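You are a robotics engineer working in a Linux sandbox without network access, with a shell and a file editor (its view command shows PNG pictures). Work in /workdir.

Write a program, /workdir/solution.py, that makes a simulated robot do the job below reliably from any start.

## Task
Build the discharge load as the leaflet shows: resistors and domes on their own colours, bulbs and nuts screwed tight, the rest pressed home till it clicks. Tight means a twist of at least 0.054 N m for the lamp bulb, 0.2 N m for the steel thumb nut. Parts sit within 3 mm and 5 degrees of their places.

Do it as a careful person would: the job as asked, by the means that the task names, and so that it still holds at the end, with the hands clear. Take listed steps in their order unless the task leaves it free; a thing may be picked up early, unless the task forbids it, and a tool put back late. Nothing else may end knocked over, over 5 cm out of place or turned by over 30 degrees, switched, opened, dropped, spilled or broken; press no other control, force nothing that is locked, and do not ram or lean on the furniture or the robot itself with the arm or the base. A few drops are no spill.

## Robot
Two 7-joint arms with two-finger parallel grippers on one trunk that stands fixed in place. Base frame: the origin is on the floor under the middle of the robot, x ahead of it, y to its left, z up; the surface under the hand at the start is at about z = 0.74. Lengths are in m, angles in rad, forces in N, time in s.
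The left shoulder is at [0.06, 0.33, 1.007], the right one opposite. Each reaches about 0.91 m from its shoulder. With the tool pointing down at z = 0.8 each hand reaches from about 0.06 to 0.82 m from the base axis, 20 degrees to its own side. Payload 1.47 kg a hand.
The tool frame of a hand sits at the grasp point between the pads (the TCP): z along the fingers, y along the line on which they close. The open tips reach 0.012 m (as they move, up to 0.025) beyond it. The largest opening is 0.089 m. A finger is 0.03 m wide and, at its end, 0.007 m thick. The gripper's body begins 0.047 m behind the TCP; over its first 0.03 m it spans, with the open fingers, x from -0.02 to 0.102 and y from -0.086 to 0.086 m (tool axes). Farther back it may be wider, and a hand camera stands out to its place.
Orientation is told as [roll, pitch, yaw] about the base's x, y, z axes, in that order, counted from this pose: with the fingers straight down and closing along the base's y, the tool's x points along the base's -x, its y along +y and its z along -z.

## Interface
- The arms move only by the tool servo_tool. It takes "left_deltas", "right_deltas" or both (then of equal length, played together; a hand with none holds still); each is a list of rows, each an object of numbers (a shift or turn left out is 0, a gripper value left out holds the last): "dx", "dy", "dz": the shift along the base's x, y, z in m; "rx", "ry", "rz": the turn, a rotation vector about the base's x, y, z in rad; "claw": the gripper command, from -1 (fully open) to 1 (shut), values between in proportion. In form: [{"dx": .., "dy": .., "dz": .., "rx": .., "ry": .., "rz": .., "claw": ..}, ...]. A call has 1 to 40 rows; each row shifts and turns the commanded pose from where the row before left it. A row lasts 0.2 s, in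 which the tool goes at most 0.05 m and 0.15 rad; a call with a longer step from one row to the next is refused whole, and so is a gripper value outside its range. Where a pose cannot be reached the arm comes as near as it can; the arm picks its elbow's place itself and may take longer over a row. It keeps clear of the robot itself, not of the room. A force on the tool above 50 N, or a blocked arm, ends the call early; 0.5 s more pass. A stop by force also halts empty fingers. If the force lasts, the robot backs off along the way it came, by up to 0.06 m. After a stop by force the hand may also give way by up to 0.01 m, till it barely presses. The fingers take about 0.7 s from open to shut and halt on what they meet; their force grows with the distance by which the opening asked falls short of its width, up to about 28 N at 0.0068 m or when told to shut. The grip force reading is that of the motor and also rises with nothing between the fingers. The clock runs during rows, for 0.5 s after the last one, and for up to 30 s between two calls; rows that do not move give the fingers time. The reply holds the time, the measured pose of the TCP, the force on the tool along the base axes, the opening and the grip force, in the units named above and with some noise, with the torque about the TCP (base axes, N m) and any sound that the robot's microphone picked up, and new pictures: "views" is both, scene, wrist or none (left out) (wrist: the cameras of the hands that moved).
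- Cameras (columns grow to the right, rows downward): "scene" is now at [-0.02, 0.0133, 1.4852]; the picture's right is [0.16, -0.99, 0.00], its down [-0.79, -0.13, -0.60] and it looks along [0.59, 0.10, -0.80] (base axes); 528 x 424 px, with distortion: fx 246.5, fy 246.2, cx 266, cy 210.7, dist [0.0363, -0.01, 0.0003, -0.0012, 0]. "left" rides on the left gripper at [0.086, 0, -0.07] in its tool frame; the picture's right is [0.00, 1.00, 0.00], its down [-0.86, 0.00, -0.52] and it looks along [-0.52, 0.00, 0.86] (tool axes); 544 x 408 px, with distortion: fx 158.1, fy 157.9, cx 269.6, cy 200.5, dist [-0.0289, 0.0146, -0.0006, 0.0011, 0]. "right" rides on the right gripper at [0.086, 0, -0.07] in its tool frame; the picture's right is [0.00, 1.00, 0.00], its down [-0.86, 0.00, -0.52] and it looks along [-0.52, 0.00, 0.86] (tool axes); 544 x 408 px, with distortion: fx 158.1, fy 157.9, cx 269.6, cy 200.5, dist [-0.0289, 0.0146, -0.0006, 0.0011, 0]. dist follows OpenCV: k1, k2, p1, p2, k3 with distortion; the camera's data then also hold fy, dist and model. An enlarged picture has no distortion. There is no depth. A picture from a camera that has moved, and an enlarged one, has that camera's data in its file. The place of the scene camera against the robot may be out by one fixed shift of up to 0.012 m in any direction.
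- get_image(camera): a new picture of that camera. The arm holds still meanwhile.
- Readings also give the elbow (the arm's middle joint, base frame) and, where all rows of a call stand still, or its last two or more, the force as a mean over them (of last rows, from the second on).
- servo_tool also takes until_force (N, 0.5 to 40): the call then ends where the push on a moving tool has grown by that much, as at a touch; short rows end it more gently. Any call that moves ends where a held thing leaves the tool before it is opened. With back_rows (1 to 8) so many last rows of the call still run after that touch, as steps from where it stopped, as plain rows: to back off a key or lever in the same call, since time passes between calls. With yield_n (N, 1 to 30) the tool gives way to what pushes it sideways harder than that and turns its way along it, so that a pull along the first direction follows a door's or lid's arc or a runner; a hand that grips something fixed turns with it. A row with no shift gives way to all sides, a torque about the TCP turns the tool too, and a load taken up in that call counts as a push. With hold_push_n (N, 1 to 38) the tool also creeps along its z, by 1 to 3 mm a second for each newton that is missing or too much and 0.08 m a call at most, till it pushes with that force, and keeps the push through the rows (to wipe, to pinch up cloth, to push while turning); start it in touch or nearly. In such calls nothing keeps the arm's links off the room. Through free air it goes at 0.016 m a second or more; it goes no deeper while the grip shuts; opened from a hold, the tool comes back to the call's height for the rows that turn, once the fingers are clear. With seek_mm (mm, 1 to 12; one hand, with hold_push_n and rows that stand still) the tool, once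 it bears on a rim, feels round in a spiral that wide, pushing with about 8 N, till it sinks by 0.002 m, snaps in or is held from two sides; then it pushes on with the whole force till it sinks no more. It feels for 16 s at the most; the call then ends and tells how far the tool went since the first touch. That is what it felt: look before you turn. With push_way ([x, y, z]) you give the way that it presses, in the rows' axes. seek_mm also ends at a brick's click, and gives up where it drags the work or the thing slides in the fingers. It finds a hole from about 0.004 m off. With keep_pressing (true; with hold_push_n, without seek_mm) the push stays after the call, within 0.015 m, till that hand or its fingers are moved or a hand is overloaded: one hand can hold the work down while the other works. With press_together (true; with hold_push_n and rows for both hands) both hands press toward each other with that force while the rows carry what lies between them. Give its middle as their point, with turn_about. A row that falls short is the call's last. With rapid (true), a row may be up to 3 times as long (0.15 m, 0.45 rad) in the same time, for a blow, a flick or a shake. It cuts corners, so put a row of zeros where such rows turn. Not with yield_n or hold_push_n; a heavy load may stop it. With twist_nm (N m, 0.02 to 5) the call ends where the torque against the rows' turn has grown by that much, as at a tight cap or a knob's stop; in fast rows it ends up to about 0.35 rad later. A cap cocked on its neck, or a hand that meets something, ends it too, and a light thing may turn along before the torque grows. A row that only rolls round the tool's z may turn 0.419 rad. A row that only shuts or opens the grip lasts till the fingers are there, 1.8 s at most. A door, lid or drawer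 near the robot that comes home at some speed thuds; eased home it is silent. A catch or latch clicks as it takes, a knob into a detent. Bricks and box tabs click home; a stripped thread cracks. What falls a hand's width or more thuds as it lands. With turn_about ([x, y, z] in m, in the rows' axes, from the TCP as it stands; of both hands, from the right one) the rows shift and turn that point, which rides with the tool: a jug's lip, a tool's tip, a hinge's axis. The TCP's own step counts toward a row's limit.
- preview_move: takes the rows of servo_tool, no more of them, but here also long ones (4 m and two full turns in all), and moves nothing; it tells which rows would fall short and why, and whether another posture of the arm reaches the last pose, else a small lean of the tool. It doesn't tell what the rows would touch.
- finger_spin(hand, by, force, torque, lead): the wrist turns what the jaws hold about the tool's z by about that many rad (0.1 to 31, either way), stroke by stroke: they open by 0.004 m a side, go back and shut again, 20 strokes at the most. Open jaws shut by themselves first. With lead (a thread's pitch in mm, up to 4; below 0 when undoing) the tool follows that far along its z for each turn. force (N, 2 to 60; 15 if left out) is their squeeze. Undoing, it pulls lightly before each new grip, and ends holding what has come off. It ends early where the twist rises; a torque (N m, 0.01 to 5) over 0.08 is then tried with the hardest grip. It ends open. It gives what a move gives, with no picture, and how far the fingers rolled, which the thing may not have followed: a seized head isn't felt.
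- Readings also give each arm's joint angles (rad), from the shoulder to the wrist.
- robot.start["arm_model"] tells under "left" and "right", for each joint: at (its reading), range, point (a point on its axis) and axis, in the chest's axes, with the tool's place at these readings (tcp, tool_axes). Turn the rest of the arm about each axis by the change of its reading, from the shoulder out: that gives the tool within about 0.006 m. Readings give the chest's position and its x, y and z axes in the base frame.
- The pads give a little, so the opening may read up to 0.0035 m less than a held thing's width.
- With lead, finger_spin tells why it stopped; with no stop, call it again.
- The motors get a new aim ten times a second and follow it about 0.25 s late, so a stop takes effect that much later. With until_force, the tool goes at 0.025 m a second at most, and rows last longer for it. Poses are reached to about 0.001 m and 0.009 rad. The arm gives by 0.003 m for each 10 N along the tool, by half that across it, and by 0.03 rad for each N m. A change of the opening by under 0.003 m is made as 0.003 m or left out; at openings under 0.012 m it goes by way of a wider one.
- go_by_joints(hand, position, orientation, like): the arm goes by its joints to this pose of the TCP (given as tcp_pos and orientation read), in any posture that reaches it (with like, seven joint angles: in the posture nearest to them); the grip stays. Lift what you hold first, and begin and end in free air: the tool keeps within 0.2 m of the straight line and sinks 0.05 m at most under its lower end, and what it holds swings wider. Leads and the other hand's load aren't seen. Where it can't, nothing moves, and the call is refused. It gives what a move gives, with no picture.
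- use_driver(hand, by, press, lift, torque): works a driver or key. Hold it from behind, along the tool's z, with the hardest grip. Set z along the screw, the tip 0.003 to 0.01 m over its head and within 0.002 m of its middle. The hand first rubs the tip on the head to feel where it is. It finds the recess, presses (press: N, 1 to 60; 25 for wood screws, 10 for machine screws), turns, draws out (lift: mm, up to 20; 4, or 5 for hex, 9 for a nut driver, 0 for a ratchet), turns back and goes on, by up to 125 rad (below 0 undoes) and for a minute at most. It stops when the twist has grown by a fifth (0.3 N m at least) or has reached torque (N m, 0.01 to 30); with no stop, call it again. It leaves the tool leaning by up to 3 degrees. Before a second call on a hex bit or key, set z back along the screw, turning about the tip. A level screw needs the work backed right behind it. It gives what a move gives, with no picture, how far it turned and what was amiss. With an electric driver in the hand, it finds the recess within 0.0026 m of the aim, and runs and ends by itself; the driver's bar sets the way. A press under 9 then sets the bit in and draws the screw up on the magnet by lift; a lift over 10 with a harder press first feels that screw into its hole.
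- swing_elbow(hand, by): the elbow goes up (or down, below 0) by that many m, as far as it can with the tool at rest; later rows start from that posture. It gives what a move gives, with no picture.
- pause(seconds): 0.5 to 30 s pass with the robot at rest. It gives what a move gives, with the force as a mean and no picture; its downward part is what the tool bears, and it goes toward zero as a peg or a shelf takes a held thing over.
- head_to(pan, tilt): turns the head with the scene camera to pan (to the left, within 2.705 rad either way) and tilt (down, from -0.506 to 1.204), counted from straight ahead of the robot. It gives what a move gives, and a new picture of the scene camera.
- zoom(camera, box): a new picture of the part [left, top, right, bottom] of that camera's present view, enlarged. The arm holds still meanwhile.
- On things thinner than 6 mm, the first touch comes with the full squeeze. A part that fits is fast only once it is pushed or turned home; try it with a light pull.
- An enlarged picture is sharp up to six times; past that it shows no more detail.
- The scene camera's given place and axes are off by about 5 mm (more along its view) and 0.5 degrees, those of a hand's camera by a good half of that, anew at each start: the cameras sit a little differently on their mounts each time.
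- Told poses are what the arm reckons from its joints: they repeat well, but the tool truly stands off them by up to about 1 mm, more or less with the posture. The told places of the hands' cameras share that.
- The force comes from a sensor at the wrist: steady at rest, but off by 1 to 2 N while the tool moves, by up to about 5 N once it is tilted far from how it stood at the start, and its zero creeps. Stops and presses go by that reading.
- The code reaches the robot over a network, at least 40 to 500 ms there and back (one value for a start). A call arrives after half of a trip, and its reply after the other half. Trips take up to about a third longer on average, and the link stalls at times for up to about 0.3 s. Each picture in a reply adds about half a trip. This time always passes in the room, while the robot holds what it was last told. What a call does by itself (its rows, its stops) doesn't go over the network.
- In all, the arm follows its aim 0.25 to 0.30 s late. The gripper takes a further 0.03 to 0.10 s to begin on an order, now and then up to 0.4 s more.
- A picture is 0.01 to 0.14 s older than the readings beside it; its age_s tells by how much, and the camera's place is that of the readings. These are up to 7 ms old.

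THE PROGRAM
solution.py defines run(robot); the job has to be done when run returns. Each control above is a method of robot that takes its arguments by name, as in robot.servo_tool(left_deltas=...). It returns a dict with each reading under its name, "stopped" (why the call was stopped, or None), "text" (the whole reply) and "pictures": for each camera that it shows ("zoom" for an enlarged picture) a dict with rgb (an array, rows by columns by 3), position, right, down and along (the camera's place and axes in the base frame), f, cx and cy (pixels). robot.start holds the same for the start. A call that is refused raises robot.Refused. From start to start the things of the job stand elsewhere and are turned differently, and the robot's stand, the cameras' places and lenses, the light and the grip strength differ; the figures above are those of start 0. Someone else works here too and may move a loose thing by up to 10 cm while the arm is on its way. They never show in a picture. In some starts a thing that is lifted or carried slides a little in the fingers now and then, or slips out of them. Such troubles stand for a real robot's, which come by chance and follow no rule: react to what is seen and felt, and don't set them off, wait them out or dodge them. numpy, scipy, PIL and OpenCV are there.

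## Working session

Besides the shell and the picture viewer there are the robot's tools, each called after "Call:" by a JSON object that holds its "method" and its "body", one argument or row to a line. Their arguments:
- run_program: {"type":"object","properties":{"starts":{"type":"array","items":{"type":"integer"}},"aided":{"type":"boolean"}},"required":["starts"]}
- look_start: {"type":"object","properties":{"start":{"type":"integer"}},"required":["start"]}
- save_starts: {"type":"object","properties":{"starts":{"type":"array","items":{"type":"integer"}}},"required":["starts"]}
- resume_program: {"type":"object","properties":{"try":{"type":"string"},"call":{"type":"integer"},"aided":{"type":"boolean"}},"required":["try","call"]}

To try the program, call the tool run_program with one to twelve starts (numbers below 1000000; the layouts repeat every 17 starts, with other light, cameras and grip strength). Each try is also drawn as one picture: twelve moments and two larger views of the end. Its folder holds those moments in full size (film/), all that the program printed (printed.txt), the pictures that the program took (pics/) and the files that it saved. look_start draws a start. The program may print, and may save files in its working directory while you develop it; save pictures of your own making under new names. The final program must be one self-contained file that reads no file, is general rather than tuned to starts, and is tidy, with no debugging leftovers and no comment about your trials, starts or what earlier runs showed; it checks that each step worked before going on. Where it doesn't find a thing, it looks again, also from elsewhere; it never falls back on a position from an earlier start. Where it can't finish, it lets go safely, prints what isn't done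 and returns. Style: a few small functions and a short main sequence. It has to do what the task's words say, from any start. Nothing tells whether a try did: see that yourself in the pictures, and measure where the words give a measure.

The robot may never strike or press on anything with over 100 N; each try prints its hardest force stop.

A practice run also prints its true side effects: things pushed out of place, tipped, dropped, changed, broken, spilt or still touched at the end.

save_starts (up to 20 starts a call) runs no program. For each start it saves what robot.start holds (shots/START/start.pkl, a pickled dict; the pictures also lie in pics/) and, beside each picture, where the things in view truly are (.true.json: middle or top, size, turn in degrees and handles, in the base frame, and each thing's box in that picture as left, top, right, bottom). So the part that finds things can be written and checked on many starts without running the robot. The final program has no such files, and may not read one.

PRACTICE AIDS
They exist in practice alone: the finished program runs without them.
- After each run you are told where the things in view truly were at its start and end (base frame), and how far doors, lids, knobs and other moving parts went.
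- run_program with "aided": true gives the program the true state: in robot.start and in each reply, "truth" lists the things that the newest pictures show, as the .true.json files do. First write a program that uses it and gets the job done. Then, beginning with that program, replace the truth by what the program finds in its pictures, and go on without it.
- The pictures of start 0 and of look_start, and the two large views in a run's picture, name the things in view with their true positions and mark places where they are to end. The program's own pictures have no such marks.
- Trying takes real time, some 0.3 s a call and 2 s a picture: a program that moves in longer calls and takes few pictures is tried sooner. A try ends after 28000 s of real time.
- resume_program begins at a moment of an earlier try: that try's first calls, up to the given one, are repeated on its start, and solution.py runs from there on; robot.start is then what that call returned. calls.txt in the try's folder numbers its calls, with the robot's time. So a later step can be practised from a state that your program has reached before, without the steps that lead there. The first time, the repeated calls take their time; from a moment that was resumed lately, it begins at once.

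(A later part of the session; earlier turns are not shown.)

View /workdir/ends.png

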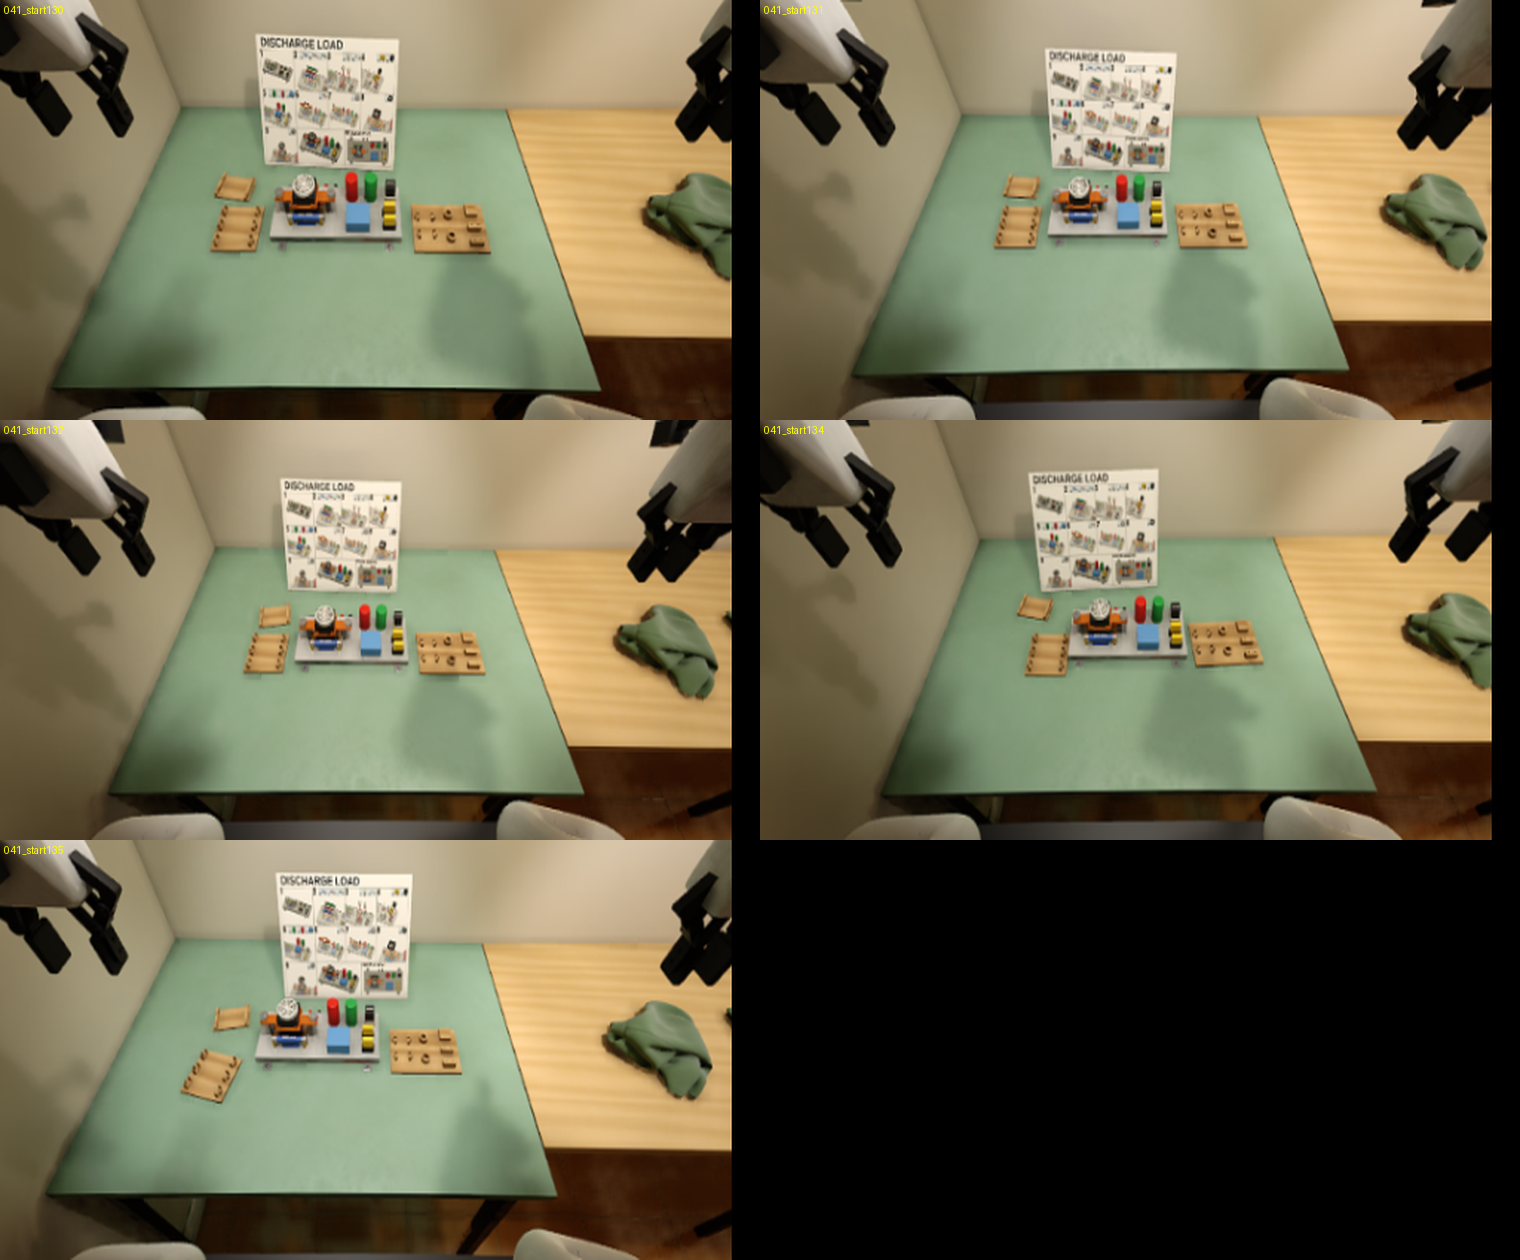

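```bash
cd /workdir && cat src/h_hand.py src/k_pick.py
```

```text
# ---------------------------------------------------------------- one arm with its hand and camera

class Trouble(Exception):
    """A step did not go as it should."""


# Balls that cover the arm: the link that each rides on, and its place from the shoulder with all joints at zero.
LINKS = [2, 2, 2, 3, 3, 4, 4, 5, 5]
BALLS = np.array([(0, 0, 170), (52, 60, 293), (52, -60, 293), (-15, 0, 376), (-25, 0, 466), (-25, 0, 556),
                  (-25, 0, 636), (-101, 0, 626), (-101, 0, 686)]) * MM


class Hand:
    def __init__(self, robot, name):
        self.robot, self.name = robot, name
        self.aim, self.correction = np.eye(4), np.eye(4)
        self.load = self.hold = None
        self.held_width, self.clicked = 0.0, False
        self.set_lift(0.0)
        self.note(robot.start)
        picture = robot.get_image(camera=name)["pictures"][name]
        self.lens, self.mount = lens_of(picture), inverse(self.pose) @ camera_pose(picture)

    def set_lift(self, lift):
        """Allow for the hand standing this much higher than its arm tells."""
        self.lift = Z * lift
        self.arm = Arm(self.robot.start["arm_model"][self.name], self.robot.start["chest position"] + self.lift)

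    def note(self, reply):
        position, orientation, self.posture, self.force, self.width = (
            np.array(reply[f"{self.name}_{key}"], float)
            for key in ("tcp_pos", "orientation", "joint angles", "ft_force", "width"))
        self.pose = shift(*position + self.lift) @ turn(Rotation.from_euler("xyz", orientation).as_rotvec()) @ DOWN
        self.clicked = "snap" in reply.get("heard", "") or self.clicked and "pop" not in reply.get("heard", "")
        if apart(self.aim, self.pose, 0.1) > 3 * MM:
            self.aim = self.pose
        if self.load and self.width < self.held_width - 4 * MM:
            self.load = None
            raise Trouble("it slipped from the fingers")
        return reply

    def rest(self):
        return self.note(self.robot.pause(seconds=0.5))

    def play(self, rows, **options):
        return self.note(self.robot.servo_tool(**{f"{self.name}_deltas": rows}, **options))

    def glide(self, *goals, step=0.005, **options):
        """Go straight from pose to pose."""
        legs = [np.r_[(b - a)[:3, 3], turn_between(a, b)] for a, b in zip([self.aim, *goals], goals)]
        counts = np.array([max(np.linalg.norm(leg[:3]) / step, np.linalg.norm(leg[3:]) / 0.1) for leg in legs])
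        counts = np.int64(counts * min(1, (40 - len(legs)) / (counts.sum() + 1e-6))) + 1
        self.aim = goals[-1]
        return self.play([dict(zip(("dx", "dy", "dz", "rx", "ry", "rz"), (leg / count).tolist()))
                          for leg, count in zip(legs, counts) for _ in range(count)], **options)

    def grip(self, width):
        return self.play([{"claw": float(np.clip(1 - 2 * width / WIDEST, -1, 1))}])

    def swing(self, posture, stride=0.9):
        """Go to a posture by the joints, in stretches short enough to keep to the straight way between them."""
        count = int(np.abs(posture - self.posture)[:6].max() / stride) + 1
        for stop in np.linspace(self.posture, posture, count + 1)[1:]:
            pose = self.arm.frames([stop])[0, 6] @ self.arm.tool
            try:
                reply = self.robot.go_by_joints(
                    hand=self.name, position=(pose[:3, 3] - self.lift).tolist(), like=stop.tolist(),
                    orientation=Rotation.from_matrix((pose @ DOWN)[:3, :3]).as_euler("xyz").tolist())
                self.aim = pose
                if self.note(reply)["stopped"]:
                    raise Trouble(reply["stopped"])
            except self.robot.Refused:
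                if stride < 0.2:
                    raise
                self.swing(stop, stride / 3)

    def balls(self, frames):
        links = frames[:, LINKS, :3]
        return np.einsum("pbij,bj->pbi", links[..., :3], BALLS + self.arm.shoulder) + links[..., 3]

    def skin(self):
        """Points on the hand and on its load, in the tool's frame."""
        points = thinned(hand_shape(round(self.width / MM)).edges[:, :3], 400)
        if not self.load:
            return points
        return np.vstack([points, apply(self.hold, thinned(self.load.shape.edges[:, :3], 150))])

    def look(self, point, radius):
        """An enlarged view of a point's surroundings, with the hand itself blanked out."""
        self.rest()
        x, y, depth = apply(inverse(self.pose @ self.mount @ self.correction), point)
        view = enlarged(self.robot, self.name, self.lens, np.array([x, y, radius]) / max(depth, 0.02), self.correction)
        view.pose = shift(*self.lift) @ view.pose
        for _, corners in hand_solids(self.width)[:9]:
            view.blank(apply(self.pose, corners * MM), 1 + int(view.focal * 0.012))
        return view


# ---------------------------------------------------------------- picking a part up

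FINE = (3, 2, 1.2, 0.8, 0.6)


def odd_poses(part, surveys):
    """The poses, of all heights and turned any way, that best suit the surveys of two close views."""
    (aside, above), view, shape = surveys, surveys[0].view, part.shape

    def along_sight(pose, step):
        places = view.on_level(view.project(pose[:3, 3]), np.arange(TABLE + step / 2, TABLE + 0.11, step)[:, None])
        return [shift(*place - pose[:3, 3]) @ pose for place in places]

    rough = [aside.rate(shape, shift(*pose[:3, 3]) @ way, 0.022, 2)
             for pose in along_sight(part.pose, 0.028) for way in part.tumbles()]
    both = []
    for score, pose in sorted(rough, key=first)[-120:]:
        other, pose = max((above.rate(shape, moved, 3 * MM, 2) for moved in along_sight(pose, 4 * MM)
                           if apart(moved, pose) < 0.03), key=first)
        both.append((score * other, pose))
    return [pose for _, pose in sorted(both, key=first)[-40:]]


def refine(bench, part, views):
    """The part's pose in two close views and how well it fits: flat on the mat, unless raised or tilted is better."""
    middle = part.pose[:2, 3]
    surveys = [Survey(overhead([view], middle - 0.17, middle + 0.17, 0.7 * MM)) for view in views]
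    for survey, thing in itertools.product(surveys, bench.things):
        if thing.pose is not None and thing is not part:
            survey.explain(thing.shape, thing.pose, weight=1.5 if thing is bench.board else 6)

    def extent(pose):
        return sum(len(view.outline(part.shape, pose)[0]) for view in views) + 1

    def fitted(rough, spread=(4 * MM, 4 * MM, 4 * MM, 15 * DEG, 15 * DEG, 15 * DEG)):
        pose, share = fit_pose(views, part.shape, rough, spread, (4, *FINE))
        looks = np.prod([survey.rate(part.shape, pose)[0] for survey in surveys])
        return share * looks ** 0.15 * min(extent(pose) / expected, 1.6) ** 0.3, pose

    def level(rough, lift):
        return fitted(rough, (3 * MM, 3 * MM, lift, DEG, DEG, 6 * DEG))

    expected = extent(part.pose)
    flat = max((level(part.levelled(pose), MM) for pose in part.lookalikes(part.pose)), key=first)
    best = max(map(fitted, (flat[1], *part.lookalikes(part.pose))), key=first)
    if best[0] < 0.55:
        best = max(best, *map(fitted, odd_poses(part, surveys)), key=first)
        best = max(best, *map(fitted, part.lookalikes(best[1])), key=first)
    raised = level(at_height(part.levelled(best[1]), best[1]), 3 * MM)
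    _, (score, pose) = max((flat[0] + 0.03, flat), (raised[0] + 0.015, raised), (best[0], best), key=first)
    return pose, score


def viewpoint(plan):
    """The hand's pose at the start of a plan; for a push, shifted so that the part shows between the fingers."""
    part, tool, _ = plan.start
    return shift(*(part - tool @ shift(z=0.03))[:2, 3]) @ tool if plan.kind == "push" else tool


def stand_off(bench, plan, misses):
    """Bring the hand to a place above and beside its grasp: at first behind it, if the arm can get there."""
    hand, tool = plan.hand, viewpoint(plan)
    back = unit((0.3 * unit(hand.arm.shoulder - tool[:3, 3]) - tool[:3, 2]) * (1, 1, 0))
    bench.park(bench.other(hand))
    hand.grip(max(0.07, plan.pinch.width + 2 * GAP))
    veers = np.roll((0, 60, -60, 120, -120, 180), -(misses % 3))
    for (beside, above), veer in itertools.product(((0.08, 0.1), (0.08, 0.05), (0.04, 0.15)), veers):
        offset = apply(turn(Z * veer * DEG), beside * back) + above * Z
        if offset @ tool[:3, 2] < -0.025 and bench.reaches(hand, shift(*offset) @ tool, plan.start.posture):
            return
    raise Trouble("the hand cannot get a good look at it")


def close_view(hand, part, border):
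    """An enlarged view of the part, taken with the jaws shut if an open finger hides it."""
    opening, views = hand.width, [hand.look(part.pose[:3, 3], part.shape.radius + border)]
    if views[0].share_shown(part) < 0.5:
        hand.grip(0)
        views.append(hand.look(part.pose[:3, 3], part.shape.radius + border))
        hand.grip(opening)
    return max(views, key=lambda view: view.share_shown(part))


def observe(bench, hand, part):
    """Take stock around a part, unless it lies on the board, from where the hand is. Returns a close view of it."""
    middle = part.pose[:3, 3]
    if Terrain([bench.board], solids=1).under(middle, 0) < TABLE + MM:
        bench.take_stock(bench.survey([hand.look(middle, 0.14)], middle[:2] - 0.2, middle[:2] + 0.2, 0.7 * MM), part)
    if part.pose is None:
        raise Trouble("it is no longer where it was")
    return close_view(hand, part, 0.02)


def close_in(bench, part):
    """Bring a hand over the part, looking at it from two places on the way. Returns the plan for moving it."""
    plan, planned_for = choose_plan(bench, part, bench.hands), part.pose
    stand_off(bench, plan, part.misses)
    hand, from_aside = plan.hand, observe(bench, plan.hand, part)
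    if apart(part.pose, planned_for) > 0.01:
        plan = choose_plan(bench, part, [hand])
    for again in range(4):
        bench.travel(hand, viewpoint(plan), plan.start.posture)
        pose, share = refine(bench, part, [from_aside, close_view(hand, part, 0.03)])
        if share < 0.25:
            raise Trouble("it does not look like that part")
        before, part.pose = part.pose, pose
        if min(apart(alike, before) for alike in part.alike(pose)) >= again * 2 * MM:
            plan = choose_plan(bench, part, [hand])
        if plan.kind == "look" or np.linalg.norm(turn_between(hand.pose, plan.start.tool)) < 0.3:
            return plan
    raise Trouble("it does not keep still")


def reach_down(plan):
    """Bring the fingers down beside the part, at the last along the faces of their pads."""
    hand, tool = plan.hand, plan.start.tool
    hand.grip(plan.pinch.width + 2 * plan.pinch.gap)
    near = shift(*0.03 * unit(Z - tool[2, 1] * tool[:3, 1])) @ tool
    hand.glide(at_height(near, hand.pose), near, tool, until_force=6)
    if np.linalg.norm((hand.pose - tool)[:3, 3]) > 3 * MM:
        raise Trouble("the fingers did not get down to it")


def take_hold(part, plan):
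    hand = plan.hand
    hand.grip(0)
    if not -5 * MM < hand.width - plan.pinch.width < max(GAP, plan.pinch.gap):
        hand.grip(max(hand.width + 2 * GAP, plan.pinch.width + 2 * plan.pinch.gap))
        raise Trouble("the fingers did not get hold of it")
    hand.load, hand.held_width = part, min(hand.width, plan.pinch.width)
    hand.hold = inverse(hand.pose) @ plan.start.part
    part.pose, part.found = None, plan.start.part
    hand.hold[1, 3] = (inverse(plan.start.tool) @ plan.start.part)[1, 3]


def push(part, plan):
    plan.hand.glide(plan.end.tool, until_force=10)
    part.pose, part.pushes = shift(*(plan.hand.pose - plan.start.tool)[:2, 3]) @ part.pose, part.pushes + 1
```

```bash
cd /workdir && ls runs/039_start122 runs/039_start122/pics 2>/dev/null | head; sed -n '54,80p' runs/039_start122/calls.txt | awk '{printf "%s:%s %s; ",$1,$2,$4}'; echo; echo; sed -n '120,145p' runs/039_start122/calls.txt | awk '{printf "%s:%s %s; ",$1,$2,$4}'; echo; echo; sed -n '660,693p' runs/040_start127/calls.txt | awk '{printf "%s:%s %s; ",$1,$2,$4}'; echo; echo; sed -n '280,312p' runs/040_start129/calls.txt | awk '{printf "%s:%s %s; ",$1,$2,$4}'; echo; grep -l -i 'slip' runs/0[2-3]*/calls.txt | head -3
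```

```text
runs/039_start122:
calls.txt
film.png
printed.txt
solution.py
54:93.7 head_to; 55:94.3 zoom; 56:95.0 zoom; 57:95.6 zoom; 58:96.2 zoom; 59:96.8 zoom; 60:97.4 zoom; 61:98.0 zoom; 62:125.4 servo_tool; 63:127.3 go_by_joints; 64:129.2 go_by_joints; 65:130.6 pause; 66:131.0 zoom; 67:133.3 pause; 68:133.7 zoom; 69:135.6 go_by_joints; 70:137.0 pause; 71:137.4 zoom; 72:150.4 servo_tool; 73:155.7 servo_tool; 74:157.0 servo_tool; 75:159.6 servo_tool; 76:161.6 go_by_joints; 77:163.4 go_by_joints; 78:164.8 head_to; 79:165.4 zoom; 80:166.0 zoom; 

120:253.7 servo_tool; 121:255.8 servo_tool; 122:257.2 go_by_joints; 123:258.7 servo_tool; 124:260.1 pause; 125:260.6 zoom; 126:263.5 servo_tool; 127:265.0 go_by_joints; 128:267.7 go_by_joints; 129:269.3 go_by_joints; 130:270.7 pause; 131:271.1 zoom; 132:272.9 pause; 133:273.3 zoom; 134:276.0 go_by_joints; 135:277.4 pause; 136:277.8 zoom; 137:284.7 servo_tool; 138:286.2 go_by_joints; 139:287.6 pause; 140:288.0 zoom; 141:290.4 go_by_joints; 142:292.2 go_by_joints; 143:293.6 head_to; 144:294.2 zoom; 145:294.8 zoom; 

660:1434.8 zoom; 661:1437.7 servo_tool; 662:1439.1 pause; 663:1439.5 zoom; 664:1441.2 servo_tool; 665:1445.3 servo_tool; 666:1448.2 servo_tool; 667:1449.5 servo_tool; 668:1451.9 servo_tool; 669:1453.2 go_by_joints; 670:1454.4 servo_tool; 671:1455.8 pause; 672:1456.1 zoom; 673:1461.0 servo_tool; 674:1462.6 go_by_joints; 675:1464.5 go_by_joints; 676:1466.1 go_by_joints; 677:1467.5 pause; 678:1467.9 zoom; 679:1469.6 pause; 680:1470.0 zoom; 681:1471.9 go_by_joints; 682:1473.3 pause; 683:1473.6 zoom; 684:1476.6 servo_tool; 685:1481.1 servo_tool; 686:1482.4 servo_tool; 687:1484.2 servo_tool; 688:1485.7 servo_tool; 689:1488.4 go_by_joints; 690:1491.1 go_by_joints; 691:1492.5 head_to; 692:1493.0 zoom; 693:1493.6 zoom; 

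280:597.5 servo_tool; 281:599.1 servo_tool; 282:601.0 servo_tool; 283:602.0 go_by_joints; 284:604.0 go_by_joints; 285:605.7 go_by_joints; 286:606.8 pause; 287:606.8 zoom; 288:609.7 servo_tool; 289:610.8 pause; 290:610.8 zoom; 291:611.9 servo_tool; 292:614.3 servo_tool; 293:616.8 servo_tool; 294:617.8 servo_tool; 295:619.7 servo_tool; 296:622.5 go_by_joints; 297:623.8 servo_tool; 298:624.9 pause; 299:624.9 zoom; 300:626.5 servo_tool; 301:629.9 servo_tool; 302:633.4 servo_tool; 303:635.0 servo_tool; 304:636.2 servo_tool; 305:637.3 pause; 306:637.4 zoom; 307:639.2 servo_tool; 308:640.8 go_by_joints; 309:642.2 go_by_joints; 310:643.3 head_to; 311:643.4 zoom; 312:643.5 zoom; 
```

```bash
cd /workdir && cmp solution.py final_v2.py && cat > solution.py <<'E'
def run(robot):
    for k in ("time_s", "stopped", "heard", "left_width", "right_width", "left_tcp_pos", "right_tcp_pos"):
        print(k, robot.start.get(k))
E
```

```text
(no output)
```

Call:
{"method": "resume_program", "body": {
  "try": "039_start122",
  "call": 75
}}

```text
start 122: the program ran to its end; ended at 160 s after 0 calls; force stops 0; side effects: none; picture: runs/042_start122/film.png
truly, at the start (base frame, m): fan bridge middle [0.68, 0.262, 0.761], turned -85.0 degrees; green power resistor middle [0.548, 0.212, 0.749], turned 178.0 degrees; brown power resistor middle [0.445, 0.425, 0.749], turned 110.0 degrees; blue power resistor middle [0.434, 0.173, 0.749], turned 61.0 degrees; cooling fan middle [0.543, 0.406, 0.752], turned 169.0 degrees; fan guard middle [0.76, 0.435, 0.748], turned -56.0 degrees; cartridge fuse middle [0.504, -0.185, 0.749], turned -140.0 degrees; lamp bulb middle [0.705, -0.067, 0.751], turned 0.0 degrees; red lamp dome middle [0.73, -0.473, 0.758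], turned 67.0 degrees; link plug middle [0.452, -0.468, 0.746], turned -107.0 degrees; steel thumb nut middle [0.706, -0.258, 0.746], turned 95.0 degrees; cartridge fuse middle [0.838, -0.33, 0.747], turned -105.0 degrees; lamp bulb middle [0.727, -0.123, 0.751], turned 171.0 degrees; green lamp dome middle [0.766, -0.333, 0.758], turned 3.0 degrees; link plug middle [0.51, -0.315, 0.754], turned -122.0 degrees; steel thumb nut middle [0.451, -0.071, 0.746], turned 121.0 degrees
truly, at the end (base frame, m): fan bridge middle [0.68, 0.262, 0.761], turned -85.0 degrees; green power resistor middle [0.548, 0.214, 0.749], turned 180.0 degrees; brown power resistor middle [0.445, 0.425, 0.749], turned 110.0 degrees; blue power resistor middle [0.434, 0.173, 0.749], turned 61.0 degrees; cooling fan middle [0.543, 0.406, 0.752], turned 169.0 degrees; fan guard middle [0.76, 0.435, 0.748], turned -56.0 degrees; cartridge fuse middle [0.504, -0.185, 0.749], turned -140.0 degrees; lamp bulb middle [0.705, -0.067, 0.751], turned 0.0 degrees; red lamp dome middle [0.73, -0.473, 0.758], turned 67.0 degrees; link plug middle [0.452, -0.468, 0.746], turned -107.0 degrees; steel thumb nut middle [0.706, -0.258, 0.746], turned 95.0 degrees; cartridge fuse middle [0.838, -0.33, 0.747], turned -105.0 degrees; lamp bulb middle [0.727, -0.123, 0.751], turned 171.0 degrees; green lamp dome middle [0.766, -0.333, 0.758], turned 3.0 degrees; link plug middle [0.51, -0.315, 0.754], turned -122.0 degrees; steel thumb nut middle [0.451, -0.071, 0.746], turned 121.0 degrees
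time_s 159.6
stopped stopped in row 7 (left hand): the held thing left the tool; the commanded pose is now the measured one
heard None
left_width 0.0
right_width 0.0888
left_tcp_pos [0.5648, 0.2042, 0.8316]
right_tcp_pos [0.3003, -0.3994, 1.2504]
```

Call:
{"method": "resume_program", "body": {
  "try": "039_start122",
  "call": 139
}}

```text
start 122: the program ran to its end; ended at 288 s after 0 calls; force stops 0; side effects: none; picture: runs/043_start122/film.png
truly, at the start (base frame, m): fan bridge middle [0.68, 0.262, 0.761], turned -85.0 degrees; green power resistor middle [0.548, 0.212, 0.749], turned 178.0 degrees; brown power resistor middle [0.445, 0.425, 0.749], turned 110.0 degrees; blue power resistor middle [0.434, 0.173, 0.749], turned 61.0 degrees; cooling fan middle [0.543, 0.406, 0.752], turned 169.0 degrees; fan guard middle [0.76, 0.435, 0.748], turned -56.0 degrees; cartridge fuse middle [0.504, -0.185, 0.749], turned -140.0 degrees; lamp bulb middle [0.705, -0.067, 0.751], turned 0.0 degrees; red lamp dome middle [0.73, -0.473, 0.758], turned 67.0 degrees; link plug middle [0.452, -0.468, 0.746], turned -107.0 degrees; steel thumb nut middle [0.706, -0.258, 0.746], turned 95.0 degrees; cartridge fuse middle [0.838, -0.33, 0.747], turned -105.0 degrees; lamp bulb middle [0.727, -0.123, 0.751], turned 171.0 degrees; green lamp dome middle [0.766, -0.333, 0.758], turned 3.0 degrees; link plug middle [0.51, -0.315, 0.754], turned -122.0 degrees; steel thumb nut middle [0.451, -0.071, 0.746], turned 121.0 degrees
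truly, at the end (base frame, m): fan bridge middle [0.68, 0.262, 0.761], turned -85.0 degrees; green power resistor middle [0.637, 0.072, 0.779], turned 90.0 degrees; brown power resistor middle [0.473, 0.513, 0.749], turned 110.0 degrees; blue power resistor middle [0.434, 0.173, 0.749], turned 61.0 degrees; cooling fan middle [0.543, 0.406, 0.752], turned 169.0 degrees; fan guard middle [0.76, 0.435, 0.748], turned -56.0 degrees; cartridge fuse middle [0.504, -0.185, 0.749], turned -140.0 degrees; lamp bulb middle [0.705, -0.067, 0.751], turned 0.0 degrees; red lamp dome middle [0.73, -0.473, 0.758], turned 67.0 degrees; link plug middle [0.452, -0.468, 0.746], turned -107.0 degrees; steel thumb nut middle [0.706, -0.258, 0.746], turned 95.0 degrees; cartridge fuse middle [0.838, -0.33, 0.747], turned -105.0 degrees; lamp bulb middle [0.727, -0.123, 0.751], turned 171.0 degrees; green lamp dome middle [0.766, -0.333, 0.758], turned 3.0 degrees; link plug middle [0.51, -0.315, 0.754], turned -122.0 degrees; steel thumb nut middle [0.451, -0.071, 0.746], turned 121.0 degrees
time_s 287.6
stopped None
heard None
left_width 0.0704
right_width 0.0888
left_tcp_pos [0.4204, 0.348, 0.8674]
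right_tcp_pos [0.3003, -0.3991, 1.25]
```

Call:
{"method": "resume_program", "body": {
  "try": "040_start127",
  "call": 687
}}

```text
start 127: the program ran to its end; ended at 1473 s after 0 calls; force stops 1, the hardest at 50 N; side effects: none; picture: runs/044_start127/film.png
truly, at the start (base frame, m): fan bridge middle [0.713, 0.275, 0.761], turned -97.0 degrees; green power resistor middle [0.453, 0.006, 0.749], turned -140.0 degrees; brown power resistor middle [0.487, 0.147, 0.749], turned 92.0 degrees; blue power resistor middle [0.558, 0.301, 0.761], turned -80.0 degrees; cooling fan middle [0.555, 0.48, 0.752], turned -56.0 degrees; fan guard middle [0.656, 0.459, 0.748], turned -60.0 degrees; cartridge fuse middle [0.426, -0.11, 0.747], turned -7.0 degrees; lamp bulb middle [0.764, -0.211, 0.751], turned 93.0 degrees; red lamp dome middle [0.447, -0.291, 0.758], turned -85.0 degrees; link plug middle [0.838, -0.425, 0.746], turned -89.0 degrees; steel thumb nut middle [0.493, -0.089, 0.746], turned -98.0 degrees; cartridge fuse middle [0.682, -0.271, 0.747], turned 132.0 degrees; lamp bulb middle [0.576, -0.474, 0.751], turned -121.0 degrees; green lamp dome middle [0.913, -0.224, 0.758], turned 14.0 degrees; link plug middle [0.695, -0.177, 0.746], turned 35.0 degrees; steel thumb nut middle [0.731, -0.336, 0.746], turned -118.0 degrees
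truly, at the end (base frame, m): fan bridge middle [0.604, 0.121, 0.812], turned 90.0 degrees; green power resistor middle [0.637, 0.121, 0.779], turned 90.0 degrees; brown power resistor middle [0.603, 0.121, 0.779], turned 90.0 degrees; blue power resistor middle [0.569, 0.121, 0.779], turned -90.0 degrees; cooling fan middle [0.555, 0.48, 0.752], turned -56.0 degrees; fan guard middle [0.656, 0.459, 0.748], turned -60.0 degrees; cartridge fuse middle [0.584, -0.025, 0.78], turned -90.0 degrees; lamp bulb middle [0.647, -0.061, 0.794], turned -101.0 degrees; red lamp dome middle [0.647, -0.005, 0.797], turned -110.0 degrees; link plug middle [0.553, -0.113, 0.783], turned 90.0 degrees; steel thumb nut middle [0.494, -0.087, 0.746], turned -96.0 degrees; cartridge fuse middle [0.554, -0.025, 0.78], turned 90.0 degrees; lamp bulb middle [0.647, -0.005, 0.794], turned -131.0 degrees; green lamp dome middle [0.427, 0.003, 0.759], turned -121.0 degrees; link plug middle [0.591, -0.113, 0.783], turned 90.0 degrees; steel thumb nut middle [0.731, -0.336, 0.746], turned -118.0 degrees
time_s 1472.8
stopped stopped in row 5 (left hand): the held thing left the tool; the commanded pose is now the measured one
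heard None
left_width 0.0
right_width 0.06
left_tcp_pos [0.4916, -0.0855, 0.8087]
right_tcp_pos [0.2998, -0.4, 1.2537]
```

Call:
{"method": "resume_program", "body": {
  "try": "040_start129",
  "call": 307
}}

```text
start 129: the program ran to its end; ended at 639 s after 0 calls; force stops 0; side effects: none; picture: runs/045_start129/film.png
truly, at the start (base frame, m): fan bridge middle [0.694, 0.22, 0.761], turned -89.0 degrees; green power resistor middle [0.703, -0.045, 0.749], turned -78.0 degrees; brown power resistor middle [0.76, 0.242, 0.749], turned -90.0 degrees; blue power resistor middle [0.477, 0.125, 0.749], turned -71.0 degrees; cooling fan middle [0.548, 0.289, 0.752], turned -103.0 degrees; fan guard middle [0.432, -0.12, 0.748], turned 38.0 degrees; cartridge fuse middle [0.634, -0.606, 0.747], turned -164.0 degrees; lamp bulb middle [0.739, -0.143, 0.751], turned 74.0 degrees; red lamp dome middle [0.352, -0.32, 0.758], turned -109.0 degrees; link plug middle [0.564, -0.587, 0.746], turned 88.0 degrees; steel thumb nut middle [0.765, -0.419, 0.746], turned -1.0 degrees; cartridge fuse middle [0.766, -0.227, 0.747], turned -77.0 degrees; lamp bulb middle [0.451, -0.264, 0.751], turned 74.0 degrees; green lamp dome middle [0.843, -0.522, 0.758], turned -96.0 degrees; link plug middle [0.694, -0.408, 0.746], turned -9.0 degrees; steel thumb nut middle [0.668, -0.501, 0.746], turned -6.0 degrees
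truly, at the end (base frame, m): fan bridge middle [0.694, 0.22, 0.761], turned -89.0 degrees; green power resistor middle [0.637, -0.028, 0.779], turned -90.0 degrees; brown power resistor middle [0.603, -0.028, 0.779], turned -90.0 degrees; blue power resistor middle [0.569, -0.029, 0.779], turned -90.0 degrees; cooling fan middle [0.548, 0.289, 0.752], turned -103.0 degrees; fan guard middle [0.432, -0.12, 0.748], turned 38.0 degrees; cartridge fuse middle [0.584, -0.175, 0.78], turned -90.0 degrees; lamp bulb middle [0.647, -0.155, 0.794], turned -86.0 degrees; red lamp dome middle [0.352, -0.32, 0.758], turned -109.0 degrees; link plug middle [0.564, -0.587, 0.746], turned 88.0 degrees; steel thumb nut middle [0.765, -0.419, 0.746], turned -1.0 degrees; cartridge fuse middle [0.766, -0.227, 0.747], turned -77.0 degrees; lamp bulb middle [0.647, -0.211, 0.794], turned -161.0 degrees; green lamp dome middle [0.843, -0.522, 0.758], turned -96.0 degrees; link plug middle [0.694, -0.408, 0.746], turned -9.0 degrees; steel thumb nut middle [0.668, -0.501, 0.746], turned -6.0 degrees
time_s 639.2
stopped None
heard None
left_width 0.06
right_width 0.06
left_tcp_pos [0.3006, 0.3292, 1.2491]
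right_tcp_pos [0.5831, -0.1745, 0.8753]
```

```bash
cd /workdir && cp final_v2.py solution.py && cmp solution.py runs/041_start135/solution.py && echo restored; for d in $(ls -d runs/04[2-9]*); do echo $d; cat $d/printed.txt; done
```

```text
restored
runs/042_start122
time_s 159.6
stopped stopped in row 7 (left hand): the held thing left the tool; the commanded pose is now the measured one
heard None
left_width 0.0
right_width 0.0888
left_tcp_pos [0.5648, 0.2042, 0.8316]
right_tcp_pos [0.3003, -0.3994, 1.2504]
runs/043_start122
time_s 287.6
stopped None
heard None
left_width 0.0704
right_width 0.0888
left_tcp_pos [0.4204, 0.348, 0.8674]
right_tcp_pos [0.3003, -0.3991, 1.25]
runs/044_start127
time_s 1472.8
stopped stopped in row 5 (left hand): the held thing left the tool; the commanded pose is now the measured one
heard None
left_width 0.0
right_width 0.06
left_tcp_pos [0.4916, -0.0855, 0.8087]
right_tcp_pos [0.2998, -0.4, 1.2537]
runs/045_start129
time_s 639.2
stopped None
heard None
left_width 0.06
right_width 0.06
left_tcp_pos [0.3006, 0.3292, 1.2491]
right_tcp_pos [0.5831, -0.1745, 0.8753]
```

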